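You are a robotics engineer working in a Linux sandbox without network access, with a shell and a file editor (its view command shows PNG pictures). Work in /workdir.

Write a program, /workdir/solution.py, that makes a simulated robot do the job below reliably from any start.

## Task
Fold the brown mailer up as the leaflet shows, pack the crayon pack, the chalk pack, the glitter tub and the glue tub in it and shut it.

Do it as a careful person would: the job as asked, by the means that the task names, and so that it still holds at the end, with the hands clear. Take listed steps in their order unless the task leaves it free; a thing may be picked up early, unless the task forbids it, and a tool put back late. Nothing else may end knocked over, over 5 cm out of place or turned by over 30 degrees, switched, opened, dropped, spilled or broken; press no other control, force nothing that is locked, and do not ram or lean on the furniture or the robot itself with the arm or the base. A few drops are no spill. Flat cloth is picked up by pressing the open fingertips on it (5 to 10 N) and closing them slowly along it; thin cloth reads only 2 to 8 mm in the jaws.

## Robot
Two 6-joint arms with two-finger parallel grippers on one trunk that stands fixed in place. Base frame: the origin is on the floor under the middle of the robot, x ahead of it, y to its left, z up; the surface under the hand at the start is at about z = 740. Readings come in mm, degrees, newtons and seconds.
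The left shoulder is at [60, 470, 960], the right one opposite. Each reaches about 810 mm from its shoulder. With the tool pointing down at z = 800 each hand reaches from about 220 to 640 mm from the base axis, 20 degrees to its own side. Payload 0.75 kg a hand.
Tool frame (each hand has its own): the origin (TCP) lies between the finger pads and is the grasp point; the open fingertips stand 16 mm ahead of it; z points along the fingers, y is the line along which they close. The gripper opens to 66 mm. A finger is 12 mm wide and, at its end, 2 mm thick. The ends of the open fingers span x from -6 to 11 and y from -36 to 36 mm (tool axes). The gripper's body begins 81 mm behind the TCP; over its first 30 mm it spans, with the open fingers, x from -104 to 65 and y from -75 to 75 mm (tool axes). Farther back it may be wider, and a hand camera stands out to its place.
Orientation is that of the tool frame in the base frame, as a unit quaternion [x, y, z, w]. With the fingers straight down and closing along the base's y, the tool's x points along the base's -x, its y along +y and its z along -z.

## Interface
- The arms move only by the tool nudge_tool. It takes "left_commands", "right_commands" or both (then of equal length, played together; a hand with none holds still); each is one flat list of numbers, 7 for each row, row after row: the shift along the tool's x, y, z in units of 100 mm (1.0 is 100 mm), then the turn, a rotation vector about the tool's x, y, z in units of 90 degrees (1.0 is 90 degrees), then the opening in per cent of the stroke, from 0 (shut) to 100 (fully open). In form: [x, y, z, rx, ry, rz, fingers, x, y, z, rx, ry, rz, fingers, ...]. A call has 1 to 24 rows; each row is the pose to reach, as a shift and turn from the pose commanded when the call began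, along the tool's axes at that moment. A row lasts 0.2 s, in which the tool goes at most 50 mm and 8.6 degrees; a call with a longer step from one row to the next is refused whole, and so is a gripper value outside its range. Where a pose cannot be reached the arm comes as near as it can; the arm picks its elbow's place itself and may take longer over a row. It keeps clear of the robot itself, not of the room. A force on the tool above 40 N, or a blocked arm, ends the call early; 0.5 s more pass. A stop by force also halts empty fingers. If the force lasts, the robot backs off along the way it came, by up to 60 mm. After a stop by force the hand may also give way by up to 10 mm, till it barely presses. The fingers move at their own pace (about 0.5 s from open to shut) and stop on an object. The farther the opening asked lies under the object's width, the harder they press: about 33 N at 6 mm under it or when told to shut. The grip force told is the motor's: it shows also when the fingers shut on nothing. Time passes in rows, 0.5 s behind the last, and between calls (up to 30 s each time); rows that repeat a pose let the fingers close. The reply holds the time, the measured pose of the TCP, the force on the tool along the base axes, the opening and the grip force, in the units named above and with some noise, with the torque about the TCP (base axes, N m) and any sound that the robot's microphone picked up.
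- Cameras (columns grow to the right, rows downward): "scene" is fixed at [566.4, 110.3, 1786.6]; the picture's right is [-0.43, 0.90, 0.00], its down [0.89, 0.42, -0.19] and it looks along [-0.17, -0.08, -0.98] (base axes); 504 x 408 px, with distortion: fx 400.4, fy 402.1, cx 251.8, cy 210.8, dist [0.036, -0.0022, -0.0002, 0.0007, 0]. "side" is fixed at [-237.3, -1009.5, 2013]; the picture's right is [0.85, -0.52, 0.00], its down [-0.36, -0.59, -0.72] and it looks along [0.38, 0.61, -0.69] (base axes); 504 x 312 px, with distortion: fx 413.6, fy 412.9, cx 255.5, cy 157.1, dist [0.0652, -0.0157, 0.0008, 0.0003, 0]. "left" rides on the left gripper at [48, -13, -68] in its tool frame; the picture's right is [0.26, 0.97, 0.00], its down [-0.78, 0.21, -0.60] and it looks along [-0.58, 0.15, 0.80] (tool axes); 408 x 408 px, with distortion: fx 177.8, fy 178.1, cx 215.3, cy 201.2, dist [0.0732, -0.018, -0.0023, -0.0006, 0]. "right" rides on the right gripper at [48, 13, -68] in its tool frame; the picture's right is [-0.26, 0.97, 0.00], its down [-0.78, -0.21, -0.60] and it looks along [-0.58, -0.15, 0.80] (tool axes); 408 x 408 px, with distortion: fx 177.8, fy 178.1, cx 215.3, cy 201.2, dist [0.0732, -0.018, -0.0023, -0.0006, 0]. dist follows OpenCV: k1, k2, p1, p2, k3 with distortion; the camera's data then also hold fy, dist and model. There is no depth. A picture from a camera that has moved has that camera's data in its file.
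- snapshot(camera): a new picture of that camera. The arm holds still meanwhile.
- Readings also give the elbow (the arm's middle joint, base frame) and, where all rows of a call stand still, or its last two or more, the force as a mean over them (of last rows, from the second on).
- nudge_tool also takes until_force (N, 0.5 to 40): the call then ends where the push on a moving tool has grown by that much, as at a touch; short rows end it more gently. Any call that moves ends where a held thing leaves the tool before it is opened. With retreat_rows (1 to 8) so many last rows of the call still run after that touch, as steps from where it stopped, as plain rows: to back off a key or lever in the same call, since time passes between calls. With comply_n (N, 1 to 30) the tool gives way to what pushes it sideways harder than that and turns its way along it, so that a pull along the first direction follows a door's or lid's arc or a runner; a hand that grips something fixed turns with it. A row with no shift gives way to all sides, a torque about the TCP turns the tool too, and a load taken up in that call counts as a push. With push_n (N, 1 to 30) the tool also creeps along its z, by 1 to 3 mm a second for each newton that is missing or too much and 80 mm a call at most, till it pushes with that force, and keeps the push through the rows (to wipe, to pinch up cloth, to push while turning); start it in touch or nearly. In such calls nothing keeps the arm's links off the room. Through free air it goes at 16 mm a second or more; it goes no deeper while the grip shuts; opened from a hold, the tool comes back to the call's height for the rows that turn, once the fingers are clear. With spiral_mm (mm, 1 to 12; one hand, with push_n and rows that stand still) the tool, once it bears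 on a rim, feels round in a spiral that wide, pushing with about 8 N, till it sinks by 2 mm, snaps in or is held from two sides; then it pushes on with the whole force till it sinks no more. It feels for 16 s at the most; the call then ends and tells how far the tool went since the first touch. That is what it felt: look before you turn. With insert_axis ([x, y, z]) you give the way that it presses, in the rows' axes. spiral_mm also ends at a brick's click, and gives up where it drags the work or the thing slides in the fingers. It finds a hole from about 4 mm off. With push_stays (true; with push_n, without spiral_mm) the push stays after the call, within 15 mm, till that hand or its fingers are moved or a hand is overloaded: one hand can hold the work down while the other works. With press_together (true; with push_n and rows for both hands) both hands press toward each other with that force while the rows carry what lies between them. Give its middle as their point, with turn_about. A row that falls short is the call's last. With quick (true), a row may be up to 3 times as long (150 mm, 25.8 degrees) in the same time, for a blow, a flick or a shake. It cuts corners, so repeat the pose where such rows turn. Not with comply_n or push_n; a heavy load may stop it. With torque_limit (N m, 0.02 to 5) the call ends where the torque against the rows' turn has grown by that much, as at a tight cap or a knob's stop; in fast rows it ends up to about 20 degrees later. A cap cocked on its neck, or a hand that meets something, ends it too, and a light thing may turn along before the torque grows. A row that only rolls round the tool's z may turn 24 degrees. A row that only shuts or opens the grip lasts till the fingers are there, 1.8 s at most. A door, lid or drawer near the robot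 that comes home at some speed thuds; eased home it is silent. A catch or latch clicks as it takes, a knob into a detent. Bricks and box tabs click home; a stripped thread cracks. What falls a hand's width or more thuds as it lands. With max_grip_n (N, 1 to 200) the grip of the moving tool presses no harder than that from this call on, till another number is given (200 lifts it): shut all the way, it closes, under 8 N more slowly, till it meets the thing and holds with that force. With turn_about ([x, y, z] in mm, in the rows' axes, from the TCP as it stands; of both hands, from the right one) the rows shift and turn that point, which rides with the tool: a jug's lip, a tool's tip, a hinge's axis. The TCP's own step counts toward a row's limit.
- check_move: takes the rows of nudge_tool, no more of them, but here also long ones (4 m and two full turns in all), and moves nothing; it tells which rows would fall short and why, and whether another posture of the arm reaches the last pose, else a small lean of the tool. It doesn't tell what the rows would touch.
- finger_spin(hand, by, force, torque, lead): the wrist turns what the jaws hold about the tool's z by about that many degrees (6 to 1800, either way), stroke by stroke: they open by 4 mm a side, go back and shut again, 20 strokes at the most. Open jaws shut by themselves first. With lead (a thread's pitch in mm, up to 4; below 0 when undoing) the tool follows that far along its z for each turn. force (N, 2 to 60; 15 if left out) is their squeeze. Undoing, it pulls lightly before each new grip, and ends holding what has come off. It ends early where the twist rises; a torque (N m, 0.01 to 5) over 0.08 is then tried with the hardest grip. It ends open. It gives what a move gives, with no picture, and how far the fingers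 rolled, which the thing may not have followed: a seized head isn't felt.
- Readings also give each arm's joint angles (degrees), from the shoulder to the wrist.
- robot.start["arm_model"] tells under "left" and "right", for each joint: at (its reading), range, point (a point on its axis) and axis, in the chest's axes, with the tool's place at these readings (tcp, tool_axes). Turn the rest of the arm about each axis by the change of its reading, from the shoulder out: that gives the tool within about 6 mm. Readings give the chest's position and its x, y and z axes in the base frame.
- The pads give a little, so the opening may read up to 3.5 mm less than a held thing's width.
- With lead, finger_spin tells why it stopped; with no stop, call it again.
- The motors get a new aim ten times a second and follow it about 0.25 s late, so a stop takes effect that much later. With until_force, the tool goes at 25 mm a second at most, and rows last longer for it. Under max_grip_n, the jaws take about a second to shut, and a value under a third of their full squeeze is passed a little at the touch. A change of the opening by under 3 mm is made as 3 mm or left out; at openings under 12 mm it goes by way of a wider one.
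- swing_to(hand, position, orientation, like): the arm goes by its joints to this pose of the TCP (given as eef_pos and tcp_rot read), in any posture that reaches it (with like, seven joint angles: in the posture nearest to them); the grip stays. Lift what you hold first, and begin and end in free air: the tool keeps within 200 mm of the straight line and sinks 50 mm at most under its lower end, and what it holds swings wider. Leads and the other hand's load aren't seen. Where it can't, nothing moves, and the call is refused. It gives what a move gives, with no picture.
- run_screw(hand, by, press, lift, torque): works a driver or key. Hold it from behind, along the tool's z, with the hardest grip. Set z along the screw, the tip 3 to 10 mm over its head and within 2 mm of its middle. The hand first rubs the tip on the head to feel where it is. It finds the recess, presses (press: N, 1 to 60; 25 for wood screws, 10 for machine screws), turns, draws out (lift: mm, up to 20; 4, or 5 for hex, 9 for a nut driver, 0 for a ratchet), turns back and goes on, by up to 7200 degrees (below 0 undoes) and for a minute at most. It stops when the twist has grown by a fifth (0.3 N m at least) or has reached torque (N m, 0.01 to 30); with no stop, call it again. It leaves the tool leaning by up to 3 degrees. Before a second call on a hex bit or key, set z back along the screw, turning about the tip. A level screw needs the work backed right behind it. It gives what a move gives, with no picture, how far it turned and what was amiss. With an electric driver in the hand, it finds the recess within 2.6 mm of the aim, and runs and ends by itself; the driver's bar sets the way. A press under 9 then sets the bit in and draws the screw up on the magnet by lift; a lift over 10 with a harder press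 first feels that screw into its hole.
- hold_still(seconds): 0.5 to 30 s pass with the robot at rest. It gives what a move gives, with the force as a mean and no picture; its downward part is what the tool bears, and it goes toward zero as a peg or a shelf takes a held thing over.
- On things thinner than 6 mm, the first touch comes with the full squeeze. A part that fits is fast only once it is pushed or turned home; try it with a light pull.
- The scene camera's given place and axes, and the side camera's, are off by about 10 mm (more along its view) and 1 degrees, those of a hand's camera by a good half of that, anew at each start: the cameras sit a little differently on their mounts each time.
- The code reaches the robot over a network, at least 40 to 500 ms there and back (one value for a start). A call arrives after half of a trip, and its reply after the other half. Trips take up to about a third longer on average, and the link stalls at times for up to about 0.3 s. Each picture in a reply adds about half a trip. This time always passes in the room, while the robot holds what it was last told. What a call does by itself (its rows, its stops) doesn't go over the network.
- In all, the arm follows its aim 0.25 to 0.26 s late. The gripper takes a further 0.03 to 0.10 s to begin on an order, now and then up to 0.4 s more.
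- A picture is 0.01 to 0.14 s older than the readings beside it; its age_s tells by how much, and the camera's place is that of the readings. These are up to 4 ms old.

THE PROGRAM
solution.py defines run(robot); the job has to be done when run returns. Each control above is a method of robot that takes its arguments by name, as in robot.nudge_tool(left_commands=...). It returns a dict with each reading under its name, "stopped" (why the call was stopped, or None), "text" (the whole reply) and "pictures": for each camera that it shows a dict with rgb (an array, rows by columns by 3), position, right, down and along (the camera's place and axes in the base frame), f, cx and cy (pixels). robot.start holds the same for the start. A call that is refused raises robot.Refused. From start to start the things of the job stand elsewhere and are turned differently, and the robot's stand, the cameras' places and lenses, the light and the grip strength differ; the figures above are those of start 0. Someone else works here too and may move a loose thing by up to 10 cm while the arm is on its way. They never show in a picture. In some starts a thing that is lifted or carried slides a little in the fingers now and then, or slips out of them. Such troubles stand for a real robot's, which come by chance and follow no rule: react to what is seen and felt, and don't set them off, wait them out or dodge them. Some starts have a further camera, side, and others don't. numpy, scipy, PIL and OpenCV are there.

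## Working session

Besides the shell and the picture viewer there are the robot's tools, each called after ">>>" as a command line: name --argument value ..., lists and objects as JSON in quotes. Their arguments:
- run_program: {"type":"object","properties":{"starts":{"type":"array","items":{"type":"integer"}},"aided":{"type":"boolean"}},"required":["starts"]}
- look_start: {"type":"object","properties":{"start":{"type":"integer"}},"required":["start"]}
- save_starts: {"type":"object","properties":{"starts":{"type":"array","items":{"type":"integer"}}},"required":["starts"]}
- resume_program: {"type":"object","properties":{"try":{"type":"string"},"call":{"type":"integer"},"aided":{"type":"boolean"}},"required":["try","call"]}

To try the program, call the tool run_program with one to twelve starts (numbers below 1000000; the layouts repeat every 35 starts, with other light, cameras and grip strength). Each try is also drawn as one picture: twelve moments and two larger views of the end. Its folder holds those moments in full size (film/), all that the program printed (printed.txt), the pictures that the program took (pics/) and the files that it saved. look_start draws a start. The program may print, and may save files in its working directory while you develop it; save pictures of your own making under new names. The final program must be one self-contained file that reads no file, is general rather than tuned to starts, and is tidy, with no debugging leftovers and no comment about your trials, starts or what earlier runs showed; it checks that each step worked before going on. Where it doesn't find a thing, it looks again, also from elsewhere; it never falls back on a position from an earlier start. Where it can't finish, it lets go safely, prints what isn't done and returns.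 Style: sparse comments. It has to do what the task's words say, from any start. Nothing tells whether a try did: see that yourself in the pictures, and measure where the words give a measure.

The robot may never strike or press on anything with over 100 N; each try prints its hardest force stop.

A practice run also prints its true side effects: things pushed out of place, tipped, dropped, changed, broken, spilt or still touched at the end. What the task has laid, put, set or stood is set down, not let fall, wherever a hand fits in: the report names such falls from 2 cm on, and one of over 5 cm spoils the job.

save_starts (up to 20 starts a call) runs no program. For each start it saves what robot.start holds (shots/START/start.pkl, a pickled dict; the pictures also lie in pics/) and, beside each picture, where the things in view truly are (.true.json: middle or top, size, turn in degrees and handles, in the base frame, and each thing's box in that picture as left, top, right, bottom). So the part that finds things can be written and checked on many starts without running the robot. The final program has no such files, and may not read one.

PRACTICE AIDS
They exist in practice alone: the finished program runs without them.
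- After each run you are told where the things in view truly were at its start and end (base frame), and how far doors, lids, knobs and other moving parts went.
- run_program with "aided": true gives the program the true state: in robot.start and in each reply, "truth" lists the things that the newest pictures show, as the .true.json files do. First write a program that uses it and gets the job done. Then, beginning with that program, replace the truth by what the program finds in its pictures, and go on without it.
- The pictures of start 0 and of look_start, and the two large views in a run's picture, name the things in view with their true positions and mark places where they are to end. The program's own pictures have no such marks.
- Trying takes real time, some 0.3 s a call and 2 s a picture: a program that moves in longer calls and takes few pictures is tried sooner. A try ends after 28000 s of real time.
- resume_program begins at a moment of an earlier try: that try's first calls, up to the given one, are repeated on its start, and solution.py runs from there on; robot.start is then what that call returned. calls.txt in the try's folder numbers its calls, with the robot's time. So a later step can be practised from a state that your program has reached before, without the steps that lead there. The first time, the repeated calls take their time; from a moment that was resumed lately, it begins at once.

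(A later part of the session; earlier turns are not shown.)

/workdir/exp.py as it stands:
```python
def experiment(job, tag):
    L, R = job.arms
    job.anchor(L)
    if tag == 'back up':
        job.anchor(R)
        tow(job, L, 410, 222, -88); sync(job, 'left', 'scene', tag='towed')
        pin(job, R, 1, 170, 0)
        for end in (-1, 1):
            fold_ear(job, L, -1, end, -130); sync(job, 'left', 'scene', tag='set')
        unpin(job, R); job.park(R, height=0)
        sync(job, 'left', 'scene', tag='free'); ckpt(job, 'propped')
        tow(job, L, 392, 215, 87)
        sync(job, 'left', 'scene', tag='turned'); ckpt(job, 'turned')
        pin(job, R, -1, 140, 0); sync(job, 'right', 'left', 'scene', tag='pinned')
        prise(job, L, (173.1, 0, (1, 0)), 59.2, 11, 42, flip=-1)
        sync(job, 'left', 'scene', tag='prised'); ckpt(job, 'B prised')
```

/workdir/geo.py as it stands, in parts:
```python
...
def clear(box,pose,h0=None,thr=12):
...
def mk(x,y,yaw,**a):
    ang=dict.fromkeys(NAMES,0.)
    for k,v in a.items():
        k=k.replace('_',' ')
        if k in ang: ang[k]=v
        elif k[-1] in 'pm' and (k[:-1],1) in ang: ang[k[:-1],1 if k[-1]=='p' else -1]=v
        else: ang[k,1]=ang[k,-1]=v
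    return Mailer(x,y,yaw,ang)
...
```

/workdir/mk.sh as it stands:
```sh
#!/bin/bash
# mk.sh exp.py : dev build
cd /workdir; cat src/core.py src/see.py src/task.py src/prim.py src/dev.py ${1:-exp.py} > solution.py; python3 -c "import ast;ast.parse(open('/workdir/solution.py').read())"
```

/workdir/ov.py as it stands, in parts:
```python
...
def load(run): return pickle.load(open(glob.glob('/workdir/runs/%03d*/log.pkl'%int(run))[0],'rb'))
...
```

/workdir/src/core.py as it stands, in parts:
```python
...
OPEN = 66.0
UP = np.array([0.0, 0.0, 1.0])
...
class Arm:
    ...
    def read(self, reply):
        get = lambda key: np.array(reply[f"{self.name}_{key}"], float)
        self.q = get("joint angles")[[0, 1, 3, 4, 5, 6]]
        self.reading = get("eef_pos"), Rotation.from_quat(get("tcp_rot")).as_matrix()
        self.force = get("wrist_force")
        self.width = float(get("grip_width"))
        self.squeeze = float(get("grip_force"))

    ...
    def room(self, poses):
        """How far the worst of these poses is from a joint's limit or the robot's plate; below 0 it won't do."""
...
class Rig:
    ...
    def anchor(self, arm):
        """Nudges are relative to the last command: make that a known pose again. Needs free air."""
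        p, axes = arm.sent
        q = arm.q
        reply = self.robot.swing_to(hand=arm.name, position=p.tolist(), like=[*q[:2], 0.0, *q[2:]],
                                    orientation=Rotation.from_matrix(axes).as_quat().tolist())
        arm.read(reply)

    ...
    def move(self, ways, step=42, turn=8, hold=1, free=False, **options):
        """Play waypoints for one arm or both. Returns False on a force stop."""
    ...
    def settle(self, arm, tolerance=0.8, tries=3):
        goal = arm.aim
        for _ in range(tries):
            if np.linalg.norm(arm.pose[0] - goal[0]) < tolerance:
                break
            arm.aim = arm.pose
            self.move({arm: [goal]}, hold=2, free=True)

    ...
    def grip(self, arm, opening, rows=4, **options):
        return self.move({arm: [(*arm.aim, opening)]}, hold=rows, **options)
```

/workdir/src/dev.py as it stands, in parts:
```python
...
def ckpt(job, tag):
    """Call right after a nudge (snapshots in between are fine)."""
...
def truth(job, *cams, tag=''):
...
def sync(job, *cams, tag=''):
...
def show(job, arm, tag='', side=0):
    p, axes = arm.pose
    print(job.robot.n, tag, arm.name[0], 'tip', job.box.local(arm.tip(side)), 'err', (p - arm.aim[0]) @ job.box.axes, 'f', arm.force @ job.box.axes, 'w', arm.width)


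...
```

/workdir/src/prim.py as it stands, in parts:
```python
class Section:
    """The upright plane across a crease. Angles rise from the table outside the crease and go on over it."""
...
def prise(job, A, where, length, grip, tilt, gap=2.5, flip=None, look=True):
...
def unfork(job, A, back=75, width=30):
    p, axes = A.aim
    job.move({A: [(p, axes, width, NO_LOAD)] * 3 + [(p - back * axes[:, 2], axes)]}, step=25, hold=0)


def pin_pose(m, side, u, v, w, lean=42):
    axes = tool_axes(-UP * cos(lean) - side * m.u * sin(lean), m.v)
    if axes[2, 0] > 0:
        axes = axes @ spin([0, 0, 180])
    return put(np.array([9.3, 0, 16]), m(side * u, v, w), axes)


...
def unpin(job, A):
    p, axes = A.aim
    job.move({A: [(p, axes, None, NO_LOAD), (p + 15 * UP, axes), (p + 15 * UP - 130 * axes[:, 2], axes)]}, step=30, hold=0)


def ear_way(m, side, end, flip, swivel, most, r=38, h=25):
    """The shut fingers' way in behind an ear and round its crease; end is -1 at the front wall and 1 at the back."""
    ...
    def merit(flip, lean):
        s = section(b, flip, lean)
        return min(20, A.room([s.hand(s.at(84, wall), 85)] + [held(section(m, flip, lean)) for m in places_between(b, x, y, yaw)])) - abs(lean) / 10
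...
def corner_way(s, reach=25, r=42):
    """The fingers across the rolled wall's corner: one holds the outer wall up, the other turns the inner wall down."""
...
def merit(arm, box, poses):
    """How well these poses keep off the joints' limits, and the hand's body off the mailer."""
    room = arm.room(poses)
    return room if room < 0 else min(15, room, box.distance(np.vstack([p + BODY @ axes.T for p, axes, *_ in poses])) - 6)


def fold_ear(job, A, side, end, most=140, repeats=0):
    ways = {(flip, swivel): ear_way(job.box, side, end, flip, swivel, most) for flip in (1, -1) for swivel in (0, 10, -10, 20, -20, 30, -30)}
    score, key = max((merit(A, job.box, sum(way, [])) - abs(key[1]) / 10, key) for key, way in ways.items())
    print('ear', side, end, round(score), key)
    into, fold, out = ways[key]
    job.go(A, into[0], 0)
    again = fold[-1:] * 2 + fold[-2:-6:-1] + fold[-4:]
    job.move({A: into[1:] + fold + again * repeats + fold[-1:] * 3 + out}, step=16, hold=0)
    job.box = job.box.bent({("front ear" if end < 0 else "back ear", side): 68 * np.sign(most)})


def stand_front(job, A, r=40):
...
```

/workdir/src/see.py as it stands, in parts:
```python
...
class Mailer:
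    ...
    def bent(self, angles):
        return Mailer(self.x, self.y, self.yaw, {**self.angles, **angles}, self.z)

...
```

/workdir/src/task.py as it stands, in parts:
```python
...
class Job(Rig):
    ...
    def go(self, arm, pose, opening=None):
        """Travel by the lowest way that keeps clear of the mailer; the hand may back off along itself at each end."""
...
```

```bash
cd /workdir && cat src/dev.py geo.py && cat old/exp_053.py old/exp_054.py old/exp_031.py
```

```text
# ================================================================ DEV
import pickle, glob, os, time, traceback
np.set_printoptions(precision=1, suppress=True, linewidth=170)
SHORT = lambda k: ''.join(w[0] for w in k[13:].split())


class Spy:
    def __init__(s, robot):
        s.robot, s.start, s.Refused, s.n, s.last = robot, robot.start, robot.Refused, 0, robot.start
        s.truth = {t['name']: t for t in robot.start.get('truth', [])}
        s.fresh = set(s.truth); s.log = []

    def __getattr__(s, name):
        def call(**kw):
            r = getattr(s.robot, name)(**kw)
            s.n += 1
            if 'left_eef_pos' in r: s.last = r
            if name == 'snapshot':
                s.truth.update({t['name']: t for t in r.get('truth', [])}); s.fresh |= {t['name'] for t in r.get('truth', [])}
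            else: s.fresh = set()
            if r.get('stopped'): print('STOP', s.n, r['stopped'][:110])
            for line in r['text'].split('\n'):
                if not line.startswith(('clock', 'left_', 'right_', 'chest', 'left joints', 'right joints', 'taken', 'stopped in', 'stops so far', 'every row')):
                    print('  TXT', s.n, line[:200])
            return r
        return call


def freeze(x):
    if isinstance(x, Mailer): return ('Mailer', x.x, x.y, x.yaw, x.angles, x.z)
    return x


def thaw(x):
    if isinstance(x, tuple) and len(x) and isinstance(x[0], str) and x[0] == 'Mailer': return Mailer(*x[1:])
    return x


def ckpt(job, tag):
    """Call right after a nudge (snapshots in between are fine)."""
    spy = job.robot
    job.nudge(left_commands=[0] * 6 + [float(job.left.opening * 100 / OPEN)])
    st = dict(job={k: freeze(v) for k, v in vars(job).items() if k not in ('robot', 'left', 'right', 'arms')},
              arms=[dict(vars(a)) for a in job.arms], n=spy.n, tag=tag, start=spy.start if spy.n0 == 0 else spy.first, truth=spy.truth)
    pickle.dump(st, open('ck_%09.2f_%d.pkl' % (spy.last['clock'], sum(spy.last['left_eef_pos'])), 'wb'))
    print('CKPT', tag, 'call', spy.n, 't %.0f' % spy.last['clock'])


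def restore(robot):
    spy = Spy(robot); spy.n0 = 0
    job = Job(spy)
    if robot.start['clock'] < 1: return job, None
    near = lambda f: abs(float(os.path.basename(f).split('_')[1]) - robot.start['clock'])
    files = [f for f in sorted(glob.glob('/workdir/runs/*/ck_*.pkl'))[::-1] if near(f) < 3]
    sts = [pickle.load(open(f, 'rb')) for f in files]
    gap = lambda st: sum(np.abs(d['reading'][0] - a.reading[0]).sum() for d, a in zip(st['arms'], job.arms))
    st = min(sts, key=gap)
    print('resumed', st['tag'], 'gap %.1f' % gap(st))
    vars(job).update({k: thaw(v) for k, v in st['job'].items()})
    for a, d in zip(job.arms, st['arms']):
        vars(a).update(d); a.read(robot.start)
        if 'load' not in d: a.opening *= 0.66
    spy.n = spy.n0 = st['n']; spy.first = spy.start = st['start']; spy.truth = {**st['truth'], **spy.truth}
    return job, st['tag']


def truth(job, *cams, tag=''):
    spy = job.robot
    for c in cams or ('scene',): job.look(getattr(job, c, None))
    if not spy.truth: return
    t = spy.truth['brown mailer']
    print(spy.n, tag, ' '.join(SHORT(k) + '=%.0f' % v['now'] for k, v in spy.truth.items() if k in spy.fresh and 'now' in v and abs(v['now']) > 0.5),
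          '|', t['centre'], t['yaw'], t['tilt'])


def sync(job, *cams, tag=''):
    truth(job, *cams, tag=tag)
    T = job.robot.truth; t = T['brown mailer']
    angles = dict(job.box.angles)
    for k in NAMES[1:]:
        side, n = ('', k) if isinstance(k, str) else ('right ' if k[1] > 0 else 'left ', k[0])
        full = 'brown mailer ' + side + {'front': 'front wall', 'back': 'back wall', 'tuck': 'tuck flap', 'outer': 'outer wall', 'top': 'wall top', 'inner': 'inner wall', 'wing': 'lid wing'}.get(n, n)
        if full in job.robot.fresh: angles[k] = T[full]['now']
    angles['floor'] = t['tilt']
    off = getattr(job, 'off', (2, 2, 0.3))
    job.box = Mailer(t['centre'][0] + off[0], t['centre'][1] + off[1], t['yaw'] + off[2], angles)


def show(job, arm, tag='', side=0):
    p, axes = arm.pose
    print(job.robot.n, tag, arm.name[0], 'tip', job.box.local(arm.tip(side)), 'err', (p - arm.aim[0]) @ job.box.axes, 'f', arm.force @ job.box.axes, 'w', arm.width)


LOG = []
_look = Job.look
def logged_look(job, arm=None):
    view = _look(job, arm)
    spy = job.robot
    LOG.append(dict(n=spy.n, cam=arm.name if arm else 'scene', picture=view.picture, pose=view.pose, box=freeze(job.box),
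                    truth={k: spy.truth[k] for k in spy.fresh}, arms=[(a.pose, a.width) for a in job.arms]))
    return view
Job.look = logged_look


MOVES = []
_move = Rig.move
def logged_move(job, ways, **kw):
    ok = _move(job, ways, **kw)
    r = job.robot.last
    for a in ways:
        MOVES.append(dict(n=job.robot.n, arm=a.name, ok=ok, sent=a.sent, reading=a.reading, q=a.q, f=a.force, t=r[a.name + '_wrist_torque'], aim=a.aim, pose=a.pose))
    if not ok: raise Failed('force stop')
    return ok
Rig.move = logged_move


def run(robot):
    job, tag = restore(robot)
    try:
        experiment(job, tag)
    except Exception:
        print(traceback.format_exc()[-900:])
    pickle.dump(LOG, open('log.pkl', 'wb')); pickle.dump(MOVES, open('moves.pkl', 'wb'))
# dev: collision + station search.  exec(open('geo.py').read())
import pickle
exec(open('/workdir/solution.py').read())
S0=pickle.load(open('/workdir/shots/0/start.pkl','rb'))
L=Arm('left',S0); R=Arm('right',S0)
def _box(x0,x1,y0,y1,z0,z1,d=7):
    g=np.stack(np.meshgrid(*[np.linspace(a,b,max(2,int(abs(b-a)/d)+1)) for a,b in ((x0,x1),(y0,y1),(z0,z1))],indexing='ij'),-1)
    m=np.ones(g.shape[:3],bool); m[1:-1,1:-1,1:-1]=False
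    return g[m]
PARTS=dict(rail=_box(-28,28,-75,75,-110,-78),body=_box(-35,35,-30,30,-230,-110),d405=np.vstack([_box(-125,-60,-22,22,-150,-97),_box(-104,-28,-15,15,-125,-97)]),cam=_box(28,68,-25,25,-95,-68))
def finger(side,w,h0=0):
    P=[]
    for h in np.arange(h0,95,4.):
        hh=min(h,74); yi=0.1*hh; yo=np.interp(h,(0,36,56,76),(2.3,18,25,28))
        P.append(_box(-0.7-0.365*hh,9.3+0.2*hh,side*(w/2+yi),side*(w/2+yo),16-h,16-h,5))
    return np.vstack(P)
def card_dist(box,P):
    out={}
    for name,axes,origin,(corner,_,normal,_) in zip(NAMES,*box.frames(),SIDES):
        l=(P-origin)@axes
        d=np.maximum((l[:,:2]@normal.T-(corner*normal).sum(1)).max(1),0)
        out[name]=(np.hypot(d,np.maximum(np.abs(l[:,2])-2.5,0))).min()
    return out
def clear(box,pose,h0=None,thr=12):
    p,axes,w=pose[0],pose[1],(pose[2] if len(pose)>2 else 66)
    parts=dict(PARTS)
    if h0 is not None: parts.update({'f+':finger(1,w,h0),'f-':finger(-1,w,h0)})
    s=[]
    for k,Q in parts.items():
        P=p+Q@axes.T
        if P[:,2].min()-TABLE<thr: s.append('%s/table %.0f'%(k,P[:,2].min()-TABLE))
        s+=['%s/%s %.0f'%(k,n if isinstance(n,str) else n[0]+'+-'[n[1]<0],d) for n,d in card_dist(box,P).items() if d<(thr if k[0]!='f' else 2)]
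    return ', '.join(s)
def mk(x,y,yaw,**a):
    ang=dict.fromkeys(NAMES,0.)
    for k,v in a.items():
        k=k.replace('_',' ')
        if k in ang: ang[k]=v
        elif k[-1] in 'pm' and (k[:-1],1) in ang: ang[k[:-1],1 if k[-1]=='p' else -1]=v
        else: ang[k,1]=ang[k,-1]=v
    return Mailer(x,y,yaw,ang)
def stations(fn,xs=range(300,501,50),ys=(250,350,450),yaws=range(-180,180,20),arm=None):
    print('      '+' '.join('%4d'%a for a in yaws))
    for y in ys:
        for x in xs:
            r=[(arm or L).room(fn(mk(x,y,a))) for a in yaws]
            print(x,y,' '.join('%4d'%v if v>=0 else '   .' for v in r))
def experiment(job, tag):
    L, R = job.arms
    job.anchor(L)
    if tag == 'front up':
        sync(job, 'left', 'scene')
        s = Section(job.box, 45, -61.5, (0, -1))
        fork(job, L, s, job.box.angles['front'], 26)
        way = swing(s, 26, 75, 140, 7)
        for _ in range(4):
            way += swing(s, 26, 140, 140, 7) + swing(s, 26, 133, 100, 3) + swing(s, 26, 107, 140, 7)
        job.move({L: way + way[-1:] * 3 + swing(s, 26, 133, 84, 0)}, hold=0); unfork(job, L, 65, 36)
        sync(job, 'left', 'scene', tag='worked')
        prise(job, L, (0, 244.3, (0, 1)), 54.4, 14, 46)
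        sync(job, 'left', 'scene', tag='set')
        s = Section(job.box, 0, 244.3, (0, 1)); job.flip = s.flip
        r = scoop(job, L, s, job.box.angles['tuck'], 54.4)
        job.move({L: swing(s, r, 42, 80, 3)}, hold=1); job.box = job.box.bent({'tuck': 80})
        haul(job, L, 328, 240, -88, lift=5)
        s = Section(job.box, 0, 244.3, (0, 1), job.flip)
        job.move({L: swing(s, r, 84, 125, 5) + swing(s, r, 118, 80, 0)}, hold=0); unfork(job, L, 40, 40)
        sync(job, 'left', 'scene', tag='let go'); ckpt(job, 'at S1')
    if tag in ('front up', 'at S1'):
        prise(job, L, (-173.1, 0, (-1, 0)), 59.2, 11, 42, flip=-1)
        sync(job, 'left', 'scene', tag='prised')
        s = Section(job.box, 0, 244.3, (0, 1), job.flip)
        fork(job, L, s, 80, 36, top=44, width=50)
        job.anchor(R); pin(job, R, 1, 150, -8)
        up, over, back = lid_way(job.box, 36, job.flip)
        job.move({L: up}, step=25, hold=0); unpin(job, R)
        job.move({L: over + over[-1:] * 3 + back}, step=28, hold=0)
        unfork(job, L, 45); job.park(R, height=0)
        sync(job, 'left', 'scene', tag='set'); ckpt(job, 'back up')
        tow(job, L, 385, 215, 85)
        sync(job, 'left', 'scene', tag='turned'); ckpt(job, 'turned')
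    pin(job, R, -1, 150, 0)
    prise(job, L, (173.1, 0, (1, 0)), 59.2, 11, 42, flip=-1)
    sync(job, 'left', 'scene', tag='prised'); ckpt(job, 'B prised')
def experiment(job, tag):
    L, R = job.arms
    job.anchor(L)
    if tag == 'B prised':
        for end in (-1, 1):
            fold_ear(job, L, 1, end); sync(job, 'left', 'scene', tag='set')
        s3 = Section(job.box, 173.1, 0, (1, 0), -1)
        r = scoop(job, L, s3, job.box.angles['inner', 1], 59.2)
        job.move({L: swing(s3, r, 42, 105, 2) + swing(s3, r, 95, 55, 0)}, hold=0); unfork(job, L, 45, 24)
        job.box = job.box.bent({('inner', 1): 43})
        down, back = press(job, L, (173.1, 0, (1, 0)), 42, 50, 166, ((50, 120, 166), (40, 58, 62)), flips=(-1,))
        job.go(L, down[0], 0)
        job.move({L: down[1:] + down[-1:] * 3 + back}, step=12, hold=0)
        job.box = job.box.bent({('inner', 1): 80})
        s3 = Section(job.box, 173.1, 0, (1, 0), -1); s1 = Section(job.box, 103.3, 0, (1, 0), -1)
        fork(job, L, s3, 85, 30, top=59)
        up, ease = raise_way(s1, 30)
        job.move({L: up}, step=14, hold=1); truth(job, 'left', 'scene')
        job.move({L: ease}, step=14, hold=0); unfork(job, L, 50, 30)
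        sync(job, 'left', 'scene', tag='raised'); ckpt(job, 'raised')
        stand_front(job, L); sync(job, 'left', 'scene', tag='stood')
        unpin(job, R); job.anchor(R); hold_back(job, R, -1); show(job, R); sync(job, 'right', 'left', 'scene', tag='held'); ckpt(job, 'held')
    s = Section(job.box, 103.3, -22, (1, 0), -1, 8)
    rise, shut = corner_way(s); print(L.room(rise + shut), merit(L, job.box, shut))
    job.go(L, rise[0], OPEN)
    for part in (rise[1:], shut[:2], shut[2:4], shut[4:6], shut[6:8], shut[8:]):
        job.move({L: part}, step=8, hold=3, max_grip_n=15); show(job, L, '%.0f' % L.squeeze, s.flip); truth(job, 'left', 'right')
    ckpt(job, 'pinched')
    job.grip(L, 0, max_grip_n=200); show(job, L, '%.0f' % L.squeeze); truth(job, 'left', 'right')
    unfork(job, L, 70, 40)
    sync(job, 'left', 'scene', tag='set'); ckpt(job, 'rolled')
class Section:
    """The upright plane across a crease. Angles rise from the table outside the crease and go on over it."""

    def __init__(self, box, u, v, out, flip=None):
        self.origin, self.out = box(u, v, HALF_THICK), box.axes @ [*out, 0]
        self.flip = flip or (1 if np.cross(self.out, UP) @ (self.origin - [60, 470, 0]) < 0 else -1)

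    def way(self, angle):
        return self.out * cos(angle) + UP * sin(angle)

    def at(self, *links):
        return self.origin + sum(length * self.way(angle) for length, angle in zip(links[::2], links[1::2]))

    def hand(self, point, angle, width=0, finger=0, load=NO_LOAD):
        """The hand pointing back along an angle, with its inner (+1) or outer (-1) fingertip at a point."""
        axes = tool_axes(-self.way(angle), self.way(angle + 90) * self.flip)
        return (*put(fingertip(finger * self.flip, width), point, axes), width, load)


def prise(job, A, where, length, grip, press, tilt, gap=2.5):
    s = Section(job.box, *where)
    inside = 66 - gap - length
    hand = lambda d, w, t, width, load=NO_LOAD: s.hand(s.at(-d, 0, w, 90), 88.2 + t, width, 1, load)
    job.travel({A: hand(inside, 80, 0, 66)[:2]}, TABLE + 110, OPEN)
    print(job.refit([job.look(A)], spread=(6, 6, 2), reaches=(14, 8, 5, 3))[::2])
    s = Section(job.box, *where)
    job.move({A: [hand(inside, 7, 0, 66)]}, step=12, hold=2, free=True); job.settle(A)
    job.move({A: [hand(inside, 1.5, 0, 66), hand(inside, 1.5, 0, 66, -press * UP)]}, step=3, hold=1)
    job.grip(A, 46, rows=6, max_grip_n=grip)
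    w = A.width
    inside = -(A.tip(s.flip) - s.origin) @ s.out
    show(job, A, 'closed %.1f' % inside, s.flip)
    job.move({A: [(*hand(inside, 1.5, t, w)[:2], 46, -press * UP) for t in np.linspace(0, tilt, 8)[1:]]}, step=4, turn=4, hold=0); show(job, A, 'tilt', s.flip)
    truth(job, A.name)
    job.move({A: [(*hand(inside, 1.5, tilt - 8, w)[:2], w, NO_LOAD), hand(inside, 4.5, 20, 66), hand(inside, 8, 5, 66), hand(inside, 50, 0, 66)]}, step=8, turn=6, hold=1, max_grip_n=200)


def scoop(job, A, where, angle, length):
    s = Section(job.box, *where)
    depth = length * sin(angle) - 3.5
    low = lambda d, w: s.hand(s.at(length * cos(angle) - d, 0, w, 90), 44, 30, -1)
    job.travel({A: low(-10, 10)[:2]}, TABLE + 90, 30); job.settle(A)
    job.move({A: [low(-6, 0.5), low(depth, 0.5)]}, step=6, hold=1); show(job, A, 'under', -s.flip)
    r = length - 1.4 * depth - 2
    job.move({A: [(*s.hand(s.at(r, angle + 8), 44, 12)[:2], 12), s.hand(s.at(r, 40), 44, 0)]}, step=3, hold=3, max_grip_n=200); show(job, A, 'gripped')
    return s, r


def front(job, L):
    where = (45, -61.5, (0, -1))
    s, r = scoop(job, L, where, job.box.angles['front'], 62.5); truth(job, 'left', tag='r %.0f' % r)
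    swing = lambda r, a0, a1, press=4: [s.hand(s.at(r, a), a + 3, 0, 0, -press * UP) for a in np.linspace(a0, a1, 8)]
    job.move({L: swing(r, 42, 78)}, hold=0); truth(job, 'left')
    job.move({L: swing(r, 75, 42, 0) + [s.hand(s.at(r, 40), 44, 18), s.hand(s.at(r, 40), 44, 18), s.hand(s.at(24, 40), 44, 18), s.hand(s.at(24, 40), 44, 0)]}, step=6, hold=3); show(job, L, 'regrip'); truth(job, 'left')
    job.move({L: swing(24, 42, 90, 5)}, hold=0); show(job, L); truth(job, 'left')
    job.move({L: swing(24, 90, 135, 7)}, hold=1); show(job, L); truth(job, 'left')
    job.move({L: swing(24, 135, 75, 0) + [s.hand(s.at(24, 72), 75, 24), s.hand(s.at(28, 72), 75, 24), s.hand(s.at(85, 72), 80, 30)]}, step=10, hold=1)


def experiment(job, tag):
    L, R = job.arms
    job.anchor(L)
    sync(job)
    prise(job, L, (0, -61.5, (0, -1)), 51.5, 10, 22, 40, gap=5)
    sync(job, 'left', 'scene', tag='set'); ckpt(job, 'front prised')
    front(job, L)
    sync(job, 'left', 'scene', tag='set'); ckpt(job, 'front up')
    prise(job, L, (0, 244.3, (0, 1)), 54.4, 9, 20, 46)
    sync(job, 'left', 'scene', tag='set'); ckpt(job, 'tuck prised')
```

View /workdir/start0/pics/000_scene.png

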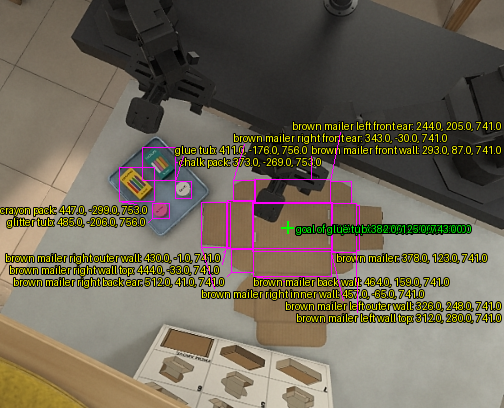

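```bash
cd /workdir && ls runs/054_start27 runs/054_start27/film && cat mont.py && cat tmp/g3.py && python3 -c "
import json
d=json.load(open('shots/27/pics/000_scene.true.json'))
for t in (d if isinstance(d,list) else d.get('things',d)): print(t)
" | cut -c1-330
```

```text
runs/054_start27:
calls.txt
ck_000497.10_1565.pkl
ck_000520.40_1534.pkl
ck_000545.10_1518.pkl
ck_000551.00_1557.pkl
film
film.png
log.pkl
moves.pkl
pics
printed.txt
solution.py

runs/054_start27/film:
00_191s.png
01_217s.png
02_242s.png
03_271s.png
04_303s.png
05_341s.png
06_403s.png
07_445s.png
08_491s.png
09_509s.png
10_547s.png
11_551s.png
import sys,glob,cv2,numpy as np,os
# mont.py run first last [scale] [cols] [camfilter]
a=sys.argv; run=sorted(glob.glob('runs/*'))[-1] if a[1]=='-' else glob.glob(f'runs/{a[1]}*')[0]
lo,hi=int(a[2]),int(a[3]); sc=float(a[4]) if len(a)>4 else 1; cols=int(a[5]) if len(a)>5 else 4; flt=a[6].split(',') if len(a)>6 else None
ims=[]
for f in sorted(glob.glob(run+'/pics/*.png'),key=lambda f:int(os.path.basename(f).split('_')[0])):
    b=os.path.basename(f); n=int(b.split('_')[0])
    if lo<=n<=hi and (not flt or b[:-4].split('_')[1] in flt):
        i=cv2.imread(f); i=(255*(i/255.)**0.75).astype(np.uint8)
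        c=np.zeros((408,504 if not flt or 'scene' in flt or 'side' in flt else 408,3),np.uint8); c[:i.shape[0],:i.shape[1]]=i
        c=cv2.resize(c,None,fx=sc,fy=sc,interpolation=cv2.INTER_CUBIC); cv2.putText(c,b[:-4],(3,16),0,0.55,(0,255,255),2); ims.append(c)
while len(ims)%cols: ims.append(ims[0]*0)
cv2.imwrite('tmp/a.png',np.vstack([np.hstack(ims[i:i+cols]) for i in range(0,len(ims),cols)]))
exec(open('/workdir/geo.py').read())
def best(b,side,end,most):
    ways={(f,sw):ear_way(b,side,end,f,sw,most) for f in (1,-1) for sw in (0,10,-10,20,-20,30,-30)}
    sc,k=max((merit(L,b,sum(w,[]))-abs(k[1])/10,k) for k,w in ways.items())
    return round(sc),k,round(L.room(sum(ways[k],[]))),clear(b,ways[k][1][-1],h0=20)
b=mk(410,222,-88,front=80,back=66,innerm=16,lid=6,tuck=15)
print([best(b,-1,e,-130) for e in (-1,1)])
b=mk(392,215,87,front=84,back=84,innerm=16,innerp=16,lid=6,tuck=15,front_earm=-60,back_earm=-60)
print([best(b,1,e,140) for e in (-1,1)], clear(b,pin_pose(b,-1,140,0,3)), R.room([pin_pose(b,-1,140,0,3)]))
s=Section(b,173.1,0,(1,0),-1); ps=[s.hand(s.at(-4,0,1.5,90),88+t,w,1) for t,w in ((0,66),(42,60))]; print(L.room(ps),clear(b,ps[0]),'|',clear(b,ps[1]))
for v,lean in ((-10,0),(-22,8),(-22,16),(-30,0)):
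    s=Section(b,103.3,v,(1,0),-1,lean); rise,shut=corner_way(s); print(v,lean,L.room(rise+shut),[clear(b,h) for h in (rise[1],rise[-1],shut[4],shut[-1])])
b=mk(410,130,-88,front=84,back=84,innerm=16,lid=6,tuck=15,front_earm=-60,back_earm=-60,outerp=90,topp=90,innerp=90,front_earp=90,back_earp=90)
print([best(b,-1,e,140) for e in (-1,1)])
{'name': 'brown mailer', 'centre': [369.0, 146.0, 741.0], 'size': [206.0, 123.0, 3.0], 'yaw': -89.0, 'tilt': 0, 'foot_top_z': [740.0, 743.0], 'box': [190, 232, 258, 326]}
{'name': 'crayon pack', 'centre': [561.0, -310.0, 753.0], 'size': [44.0, 82.0, 18.0], 'yaw': -171.0, 'tilt': 0, 'foot_top_z': [744.0, 762.0], 'box': [244, 81, 270, 115]}
{'name': 'brown mailer inside', 'top': [373.0, 146.0, 743.0], 'size': [162.0, 96.0], 'yaw': -89.0}
{'name': 'chalk pack', 'centre': [481.0, -317.0, 753.0], 'size': [44.0, 82.0, 18.0], 'yaw': -176.0, 'tilt': 0, 'foot_top_z': [744.0, 762.0], 'box': [269, 93, 297, 127]}
{'name': 'glitter tub', 'centre': [551.0, -210.0, 756.0], 'size': [38.0, 38.0, 25.0], 'yaw': -174.0, 'tilt': 0, 'foot_top_z': [744.0, 769.0], 'box': [234, 121, 248, 137]}
{'name': 'glue tub', 'centre': [472.0, -218.0, 756.0], 'size': [38.0, 38.0, 25.0], 'yaw': -174.0, 'tilt': 0, 'foot_top_z': [744.0, 769.0], 'box': [261, 133, 275, 149]}
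{'name': 'brown mailer right outer wall', 'centre': [371.0, 11.0, 741.0], 'moves': 'turns', 'axis': [-1.0, -0.02, 0.0], 'pivot': [371.0, 43.0, 741.0], 'now': 0.0, 'shut_open': [90.0, 0.0], 'box': [230, 211, 249, 238]}
{'name': 'brown mailer right wall top', 'centre': [372.0, -23.0, 741.0], 'moves': 'turns', 'axis': [-1.0, -0.02, 0.0], 'pivot': [372.0, -20.0, 741.0], 'now': 0.0, 'shut_open': [90.0, 0.0], 'box': [243, 210, 254, 216]}
{'name': 'brown mailer right front ear', 'centre': [280.0, 17.0, 741.0], 'handles': [[284.0, -5.0, 741.0]], 'moves': 'turns', 'axis': [-1.0, -0.02, 0.0], 'pivot': [277.0, 45.0, 741.0], 'now': -0.0, 'shut_open': [90.0, 0.0], 'box': [281, 239, 295, 261]}
{'name': 'brown mailer right inner wall', 'centre': [373.0, -58.0, 741.0], 'handles': [[373.0, -81.0, 741.0]], 'moves': 'turns', 'axis': [-1.0, -0.02, 0.0], 'pivot': [372.0, -27.0, 741.0], 'now': 0.0, 'shut_open': [90.0, 0.0], 'box': [244, 191, 293, 218]}
{'name': 'brown mailer right back ear', 'centre': [463.0, 21.0, 741.0], 'handles': [[459.0, -1.0, 741.0]], 'moves': 'turns', 'axis': [-1.0, -0.02, 0.0], 'pivot': [464.0, 48.0, 741.0], 'now': 0.0, 'shut_open': [90.0, 0.0], 'box': [210, 221, 231, 232]}
{'name': 'brown mailer front wall', 'centre': [276.0, 145.0, 741.0], 'moves': 'turns', 'axis': [-0.02, 1.0, 0.0], 'pivot': [307.0, 145.0, 741.0], 'now': 0.0, 'shut_open': [90.0, 0.0], 'box': [231, 279, 260, 337]}
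{'name': 'brown mailer back wall', 'centre': [462.0, 148.0, 741.0], 'moves': 'turns', 'axis': [0.02, -1.0, 0.0], 'pivot': [430.0, 148.0, 741.0], 'now': -0.0, 'shut_open': [90.0, 0.0], 'box': [169, 221, 229, 300]}
{'name': 'brown mailer right lid wing', 'centre': [556.0, 34.0, 741.0], 'handles': [[570.0, 12.0, 741.0]], 'moves': 'turns', 'axis': [-1.0, -0.02, 0.0], 'pivot': [553.0, 58.0, 741.0], 'now': 0.0, 'shut_open': [90.0, 0.0], 'box': [172, 189, 208, 223]}
{'name': 'brown mailer lid', 'centre': [553.0, 150.0, 741.0], 'moves': 'turns', 'axis': [0.02, -1.0, 0.0], 'pivot': [493.0, 149.0, 741.0], 'now': -0.0, 'shut_open': [90.0, 0.0], 'box': [132, 202, 208, 286]}
{'name': 'brown mailer left outer wall', 'centre': [366.0, 281.0, 741.0], 'moves': 'turns', 'axis': [1.0, 0.02, 0.0], 'pivot': [367.0, 250.0, 741.0], 'now': 0.0, 'shut_open': [90.0, 0.0], 'box': [176, 302, 231, 349]}
```

```bash
cd /workdir && cat > tmp/g4.py <<'E'
exec(open('/workdir/geo.py').read())
b=mk(410,222,-88,front=80,back=66,innerm=16,lid=6,tuck=15)
for most in (-105,-118,-130):
  for h in (25,):
    ways={(f,sw):ear_way(b,-1,1,f,sw,most,h=h) for f in (1,-1) for sw in (0,20,-20,30,-30,40,-40,50,-50,60,-60)}
    print(most,sorted([(round(merit(L,b,sum(w,[]))),k) for k,w in ways.items()])[::-1][:4])
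    k=max(ways,key=lambda k:merit(L,b,sum(ways[k],[]))); print(clear(b,ways[k][1][-1],h0=20))
E
python3 tmp/g4.py
```

```text
-105 [(1, (1, -50)), (1, (1, -60)), (1, (-1, -60)), (-1, (1, 60))]
rail/wing- 7, f+/back 0, f+/back ear- 0, f-/back 0, f-/back ear- 0, f-/wing- 1
-118 [(1, (1, -50)), (1, (1, -60)), (1, (-1, -60)), (-1, (1, 60))]
rail/wing- 9, f+/back 0, f+/back ear- 0, f-/back 0, f-/lid 1, f-/back ear- 0, f-/wing- 0
-130 [(1, (1, -50)), (1, (1, -60)), (1, (-1, -60)), (-1, (1, 60))]
f+/back 0, f+/back ear- 0, f-/back 0, f-/lid 0, f-/back ear- 0, f-/wing- 0
```

```bash
cd /workdir && sed -i 's/back=66/back=84/' tmp/g4.py && python3 tmp/g4.py
```

```text
-105 [(5, (-1, 20)), (4, (-1, 30)), (0, (1, 30)), (0, (1, 20))]

-118 [(5, (-1, 20)), (4, (-1, 30)), (0, (1, 30)), (0, (1, 20))]

-130 [(4, (-1, 30)), (0, (1, 30)), (-1, (1, 60)), (-1, (1, 50))]
```

```bash
cd /workdir && python3 - <<'E'
s=open('src/prim.py').read()
s=s.replace("""    score, key = max((merit(A, job.box, sum(way, [])) - abs(key[1]) / 10, key) for key, way in ways.items())
    print('ear', side""","""    shape = job.box.bent({"back": 84}) if most < 0 else job.box
    score, key = max((merit(A, shape, sum(way, [])) - abs(key[1]) / 10, key) for key, way in ways.items())
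    print('ear', side""")
open('src/prim.py','w').write(s)
e=open('exp.py').read()
e=e.replace("fold_ear(job, L, -1, end, -130)","fold_ear(job, L, -1, end, -125)").replace("prise(job, L, (173.1, 0, (1, 0))","prise(job, L, (173.1, -15, (1, 0))")
open('exp.py','w').write(e)
E
./mk.sh
```

```text
(no output)
```

>>> resume_program --try "053_start27" --call 167 --aided true

```text
start 27: the program ran to its end; ended at 474 s after 65 calls; force stops 0; side effects: kit box left side is still touched; picture: runs/055_start27/film.png
truly, at the start (base frame, mm): brown mailer middle [369.0, 146.0, 741.0], turned -89.0 degrees; crayon pack middle [561.0, -310.0, 753.0], turned -171.0 degrees; brown mailer inside top [373.0, 146.0, 743.0], turned -89.0 degrees; chalk pack middle [481.0, -317.0, 753.0], turned -176.0 degrees; glitter tub middle [551.0, -210.0, 756.0], turned -174.0 degrees; glue tub middle [472.0, -218.0, 756.0], turned -174.0 degrees; brown mailer right outer wall middle [371.0, 11.0, 741.0], turned to 0.0 degrees (shut 90.0, open 0.0); brown mailer right wall top middle [372.0, -23.0, 741.0], turned to 0.0 degrees (shut 90.0, open 0.0); brown mailer right front ear middle [280.0, 17.0, 741.0], turned to -0.0 degrees (shut 90.0, open 0.0); brown mailer right inner wall middle [373.0, -58.0, 741.0], turned to 0.0 degrees (shut 90.0, open 0.0); brown mailer right back ear middle [463.0, 21.0, 741.0], turned to 0.0 degrees (shut 90.0, open 0.0); brown mailer front wall middle [276.0, 145.0, 741.0], turned to 0.0 degrees (shut 90.0, open 0.0); brown mailer back wall middle [462.0, 148.0, 741.0], turned to -0.0 degrees (shut 90.0, open 0.0); brown mailer right lid wing middle [556.0, 34.0, 741.0], turned to 0.0 degrees (shut 90.0, open 0.0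); brown mailer lid middle [553.0, 150.0, 741.0], turned to -0.0 degrees (shut 90.0, open 0.0); brown mailer left outer wall middle [366.0, 281.0, 741.0], turned to 0.0 degrees (shut 90.0, open 0.0)
truly, at the end (base frame, mm): brown mailer middle [388.0, 212.0, 742.0], turned 85.0 degrees; crayon pack middle [561.0, -310.0, 753.0], turned -171.0 degrees; brown mailer inside top [384.0, 213.0, 743.0], turned 85.0 degrees; chalk pack middle [481.0, -317.0, 753.0], turned -176.0 degrees; glitter tub middle [551.0, -210.0, 756.0], turned -174.0 degrees; glue tub middle [472.0, -218.0, 756.0], turned -174.0 degrees; brown mailer left outer wall middle [376.0, 78.0, 741.0], turned to -0.0 degrees (shut 90.0, open 0.0); brown mailer left wall top middle [373.0, 43.0, 741.0], turned to 0.2 degrees (shut 90.0, open 0.0); brown mailer left inner wall middle [370.0, 10.0, 750.0], turned to 16.1 degrees (shut 90.0, open 0.0); brown mailer left front ear middle [449.0, 79.0, 770.0], turned to -1.3 degrees (shut 90.0, open 0.0); brown mailer right inner wall middle [406.0, 414.0, 751.0], turned to 16.8 degrees (shut 90.0, open 0.0); brown mailer left back ear middle [293.0, 93.0, 761.0], turned to -1.4 degrees (shut 90.0, open 0.0); brown mailer right wall top middle [403.0, 382.0, 742.0], turned to 0.1 degrees (shut 90.0, open 0.0); brown mailer right front ear middle [471.0, 333.0, 770.0], turned to -1.0 degrees (shut 90.0, open 0.0); brown mailer right outer wall middle [400.0, 347.0, 742.0], turned to -0.1 degrees (shut 90.0, open 0.0); brown mailer right back ear middle [315.0, 347.0, 761.0], turned to -1.1 degrees (shut 90.0, open 0.0)
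truly, parts that move: brown mailer right outer wall turns from 90 (shut) to 0 (open) degrees: 0 at the start, -0.4 to 0.8 on the way, -0.1 at the end; brown mailer right wall top turns from 90 (shut) to 0 (open) degrees: 0 at the start, -0.2 to 1.1 on the way, 0.1 at the end; brown mailer right front ear turns from 90 (shut) to 0 (open) degrees: -0 at the start, -5.1 to -0 on the way, -1 at the end; brown mailer right inner wall turns from 90 (shut) to 0 (open) degrees: 0 at the start, 0 to 42.9 on the way, 16.8 at the end; brown mailer right back ear turns from 90 (shut) to 0 (open) degrees: 0 at the start, -1.2 to 0.7 on the way, -1.1 at the end; brown mailer front wall turns from 90 (shut) to 0 (open) degrees: 0 at the start, 0 to 139.9 on the way, 70.3 at the end; brown mailer back wall turns from 90 (shut) to 0 (open) degrees: -0 at the start, -0.2 to 92.3 on the way, 41.3 at the end; brown mailer right lid wing turns from 90 (shut) to 0 (open) degrees: 0 at the start, 0 to 0.7 on the way, 0.6 at the end
resumed back up gap 0.9
tow 20.0 1 0
176 towed rfe=-1 rbe=-1 fw=81 bw=65 rlw=1 l=6 lfe=-1 | [410.0, 217.0, 741.0] -88.0 0
ear -1 -1 14 (-1, -10)
189 set rfe=-1 rbe=-1 rlw=1 liw=16 lfe=-1 | [405.0, 216.0, 742.0] -87.0 0
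ear -1 1 1 (-1, 20)
194 set rfe=-1 rbe=-1 liw=16 lbe=-2 | [410.0, 216.0, 742.0] -88.0 0
198 free fw=54 bw=34 l=4 liw=16 lfe=-1 lbe=-2 tf=15 | [410.0, 216.0, 742.0] -88.0 0
CKPT propped call 199 t 406
tow 20.0 1 0
208 turned rfe=-1 rbe=-1 fw=70 bw=41 l=3 lfe=-1 | [388.0, 212.0, 742.0] 85.0 0
CKPT turned call 209 t 432
219 pinned rfe=-1 fw=70 bw=41 liw=16 lfe=-1 lbe=-1 | [388.0, 213.0, 741.0] 85.0 0
(array([-1.2,  2.2, -0.3, -1.6,  0.1,  0. ,  0. ]), 38)
bears 20.5
226 closed 4.2 l tip [168.9 -14.    2.8] err [-1.3  1.  -0.5] f [ 2.2  2.  26.8] w 62.8
227 tilt l tip [168.8 -14.6   4.1] err [-0.7  0.3  0.2] f [ 9.7  9.2 28.4] w 60.5
228  rwt=1 rfe=-1 riw=43 rbe=-1 liw=16 lfe=-1 lbe=-1 | [388.0, 212.0, 742.0] 85.0 0
231 prised rfe=-1 riw=17 rbe=-1 liw=16 lfe=-1 lbe=-1 | [388.0, 212.0, 742.0] 85.0 0
CKPT B prised call 232 t 474
```

```bash
cd /workdir; cut -c1-170 runs/054_start27/printed.txt | tail -32; echo; cut -c1-170 runs/048_start27/printed.txt | tail -22
```

```text
resumed B prised gap 0.7
ear 1 -1 14 (-1, 0)
203 set rfe=74 riw=16 rbe=-1 liw=16 lfe=-1 lbe=-1 | [384.0, 212.0, 742.0] 84.0 0
ear 1 1 6 (1, -10)
210 set riw=16 rbe=70 rlw=1 liw=16 lfe=-1 lbe=-1 | [384.0, 212.0, 741.0] 84.0 0
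press 15.0 (-1, 0)
228  row=83 rwt=1 rfe=87 riw=61 rbe=85 liw=16 lfe=-1 lbe=-1 | [384.0, 212.0, 742.0] 84.0 0
232 raised row=40 rwt=1 rfe=74 riw=78 rbe=70 liw=16 lfe=-1 lbe=-1 | [384.0, 212.0, 741.0] 84.0 0
CKPT raised call 233 t 497
239 stood row=35 rfe=74 riw=78 fw=81 liw=16 lfe=-1 lbe=-1 | [384.0, 212.0, 741.0] 84.0 0
244  r tip [-115.4   54.8   55. ] err [ 0.5 -6.6  5. ] f [-8.4  2.3  6.2] w 2.5
247 held rfe=74 fw=80 bw=80 l=4 low=2 liw=16 lfe=-1 lbe=-7 | [390.0, 221.0, 745.0] 91.0 2
CKPT held call 248 t 520
30.909238785913026 3.8758179960390073
251 0 l tip [ 78.6 -27.6  81.4] err [13.8 -5.2 -2.6] f [ 6.6 -9.4 -9.1] w 66.1
253  row=46 rfe=76 riw=78 rbe=81 low=2 liw=16 lbe=-6 | [391.0, 220.0, 747.0] 90.0 3
254 13 l tip [ 80.3 -27.8  67.7] err [13.5 -5.5 -2.6] f [ 6.8 -7.1 -3.5] w 57.1
256  row=41 rwt=-5 rfe=74 riw=95 rbe=81 low=2 liw=16 lbe=-6 | [391.0, 219.0, 748.0] 90.0 3
257 15 l tip [ 73.  -27.8  60.1] err [ 7.2 -5.4 -0.1] f [ 3.9 -1.4 -0.9] w 56.3
259  row=49 rwt=-4 rfe=76 riw=96 rbe=83 low=2 liw=16 lbe=-6 | [390.0, 219.0, 746.0] 90.0 2
260 15 l tip [ 66.2 -26.   50.6] err [ 0.3 -3.6  1.3] f [1.4 2.8 0.3] w 56.3
262  row=58 rfe=78 riw=96 rbe=85 fw=75 low=2 lbe=-6 | [390.0, 219.0, 745.0] 90.0 2
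263 14 l tip [ 67.5 -23.7  35. ] err [-0.3 -1.4 -1.6] f [2.9 6.3 2. ] w 56.2
265  row=65 rwt=3 rfe=81 riw=103 rbe=86 fw=75 low=2 lbe=-7 | [388.0, 220.0, 746.0] 90.0 2
266 16 l tip [ 77.6 -21.4  17.4] err [ 0.2  0.5 -2.5] f [4.1 5.3 2. ] w 52.7
268  row=82 rwt=4 rfe=87 riw=103 rbe=88 fw=76 low=2 lbe=-7 | [387.0, 221.0, 746.0] 90.0 2
CKPT pinched call 269 t 545
270 32 l tip [101.2 -21.8  28.8] err [-0.   0.1 -2.5] f [6.2 9.  2.7] w 52.6
272  row=82 rwt=4 rfe=87 riw=103 rbe=88 fw=76 low=2 lbe=-7 | [387.0, 220.0, 746.0] 90.0 2
275 set row=90 rwt=2 rfe=90 riw=84 rbe=90 fw=76 low=2 lwt=3 lbe=-4 llw=6 | [400.0, 221.0, 781.0] 87.0 14
CKPT rolled call 276 t 551

237  rfe=-1 rbe=-1 fw=56 low=76 liw=88 lwt=1 lfe=81 lbe=82 | [409.0, 220.0, 742.0] -90.0 0
238 9 l tip [-66.7 -28.2  78.4] err [-0.2  1.5  6.8] f [-1.7  3.   2.6] w 58.7
240  rfe=-1 rbe=-1 low=84 liw=89 lfe=90 lbe=92 | [409.0, 220.0, 741.0] -90.0 0
241 13 l tip [-60.1 -27.6  71.5] err [ 7.7  2.4 11.8] f [-0.3 -3.9 12.8] w 51.7
243  rfe=-1 rbe=-1 low=93 liw=89 lwt=-1 lfe=101 lbe=103 | [409.0, 220.0, 741.0] -90.0 0
244 14 l tip [-53.3 -27.3  65.7] err [16.6  2.6 16.8] f [ 4.4 -5.1 15.7] w 47.5
246  rfe=-1 rbe=-1 low=99 liw=89 lwt=-1 lfe=109 lbe=111 | [409.0, 220.0, 741.0] -90.0 0
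247 16 l tip [-51.3 -27.   62.5] err [20.1  2.9 19.5] f [ 3.5 -6.9 23.8] w 45.5
249  rfe=-1 rbe=-1 low=101 liw=88 lwt=3 lfe=112 lbe=114 | [409.0, 220.0, 741.0] -90.0 0
STOP 250 stopped in row 3 (left hand): the force on the tool passed its limit at 41 N (the readings are from after the 
Traceback (most recent call last):
  File "solution.py", line 1152, in run
    experiment(job, tag)
    ~~~~~~~~~~^^^^^^^^^^
  File "solution.py", line 1163, in experiment
    job.move({L: part}, step=8, hold=3, max_grip_n=15); show(job, L, '%.0f' % L.squeeze, s.flip); truth(job, 'left', 'scene')
    ~~~~~~~~^^^^^^^^^^^^^^^^^^^^^^^^^^^^^^^^^^^^^^^^^^
  File "solution.py", line 1144, in logged_move
    if not ok: raise Failed('force stop')
               ^^^^^^^^^^^^^^^^^^^^^^^^^^
<run_path>.Failed: force stop
```

```bash
cd /workdir && cat >> src/prim.py <<'E'


def prop(job, A, side, u=122, force=14):
    """Pin the flap down with one finger while the other stands the back wall up by its flat ear."""
    at = lambda v, w: pin_pose(job.box, side, u, v, w)
    p, axes = at(58, 9)
    job.go(A, (p - 75 * axes[:, 2], axes), OPEN)
    job.move({A: [(p, axes)]}, step=20, hold=1, free=True)
    job.move({A: [at(26, 8)]}, step=8, hold=2, free=True); job.settle(A, 1.5)
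    job.move({A: [at(26, 2), (*at(26, 2), None, -force * UP)]}, step=3, hold=1)
    job.box = job.box.bent({"back": 88})
E
cat > exp.py <<'E'
def experiment(job, tag):
    L, R = job.arms
    job.anchor(L)
    if tag == 'raised':
        stand_front(job, L); sync(job, 'left', 'scene', tag='stood')
        unpin(job, R); job.anchor(R); sync(job, 'right', 'scene', tag='free')
        prop(job, R, -1); show(job, R); sync(job, 'right', 'left', 'scene', tag='held'); ckpt(job, 'held')
    s = Section(job.box, 103.3, -22, (1, 0), -1, 8)
    rise, shut = corner_way(s); print(L.room(rise + shut), merit(L, job.box, shut))
    job.go(L, rise[0], OPEN)
    for part in (rise[1:], shut[:2], shut[2:4], shut[4:6], shut[6:8], shut[8:]):
        job.move({L: part}, step=8, hold=3, max_grip_n=15); show(job, L, '%.0f' % L.squeeze, s.flip); truth(job, 'left', 'scene')
    ckpt(job, 'pinched')
    job.grip(L, 0, max_grip_n=200); show(job, L, '%.0f' % L.squeeze); truth(job, 'left', 'scene')
    unfork(job, L, 70, 40)
    sync(job, 'left', 'scene', tag='set'); ckpt(job, 'rolled')
E
./mk.sh
```

```text
(no output)
```

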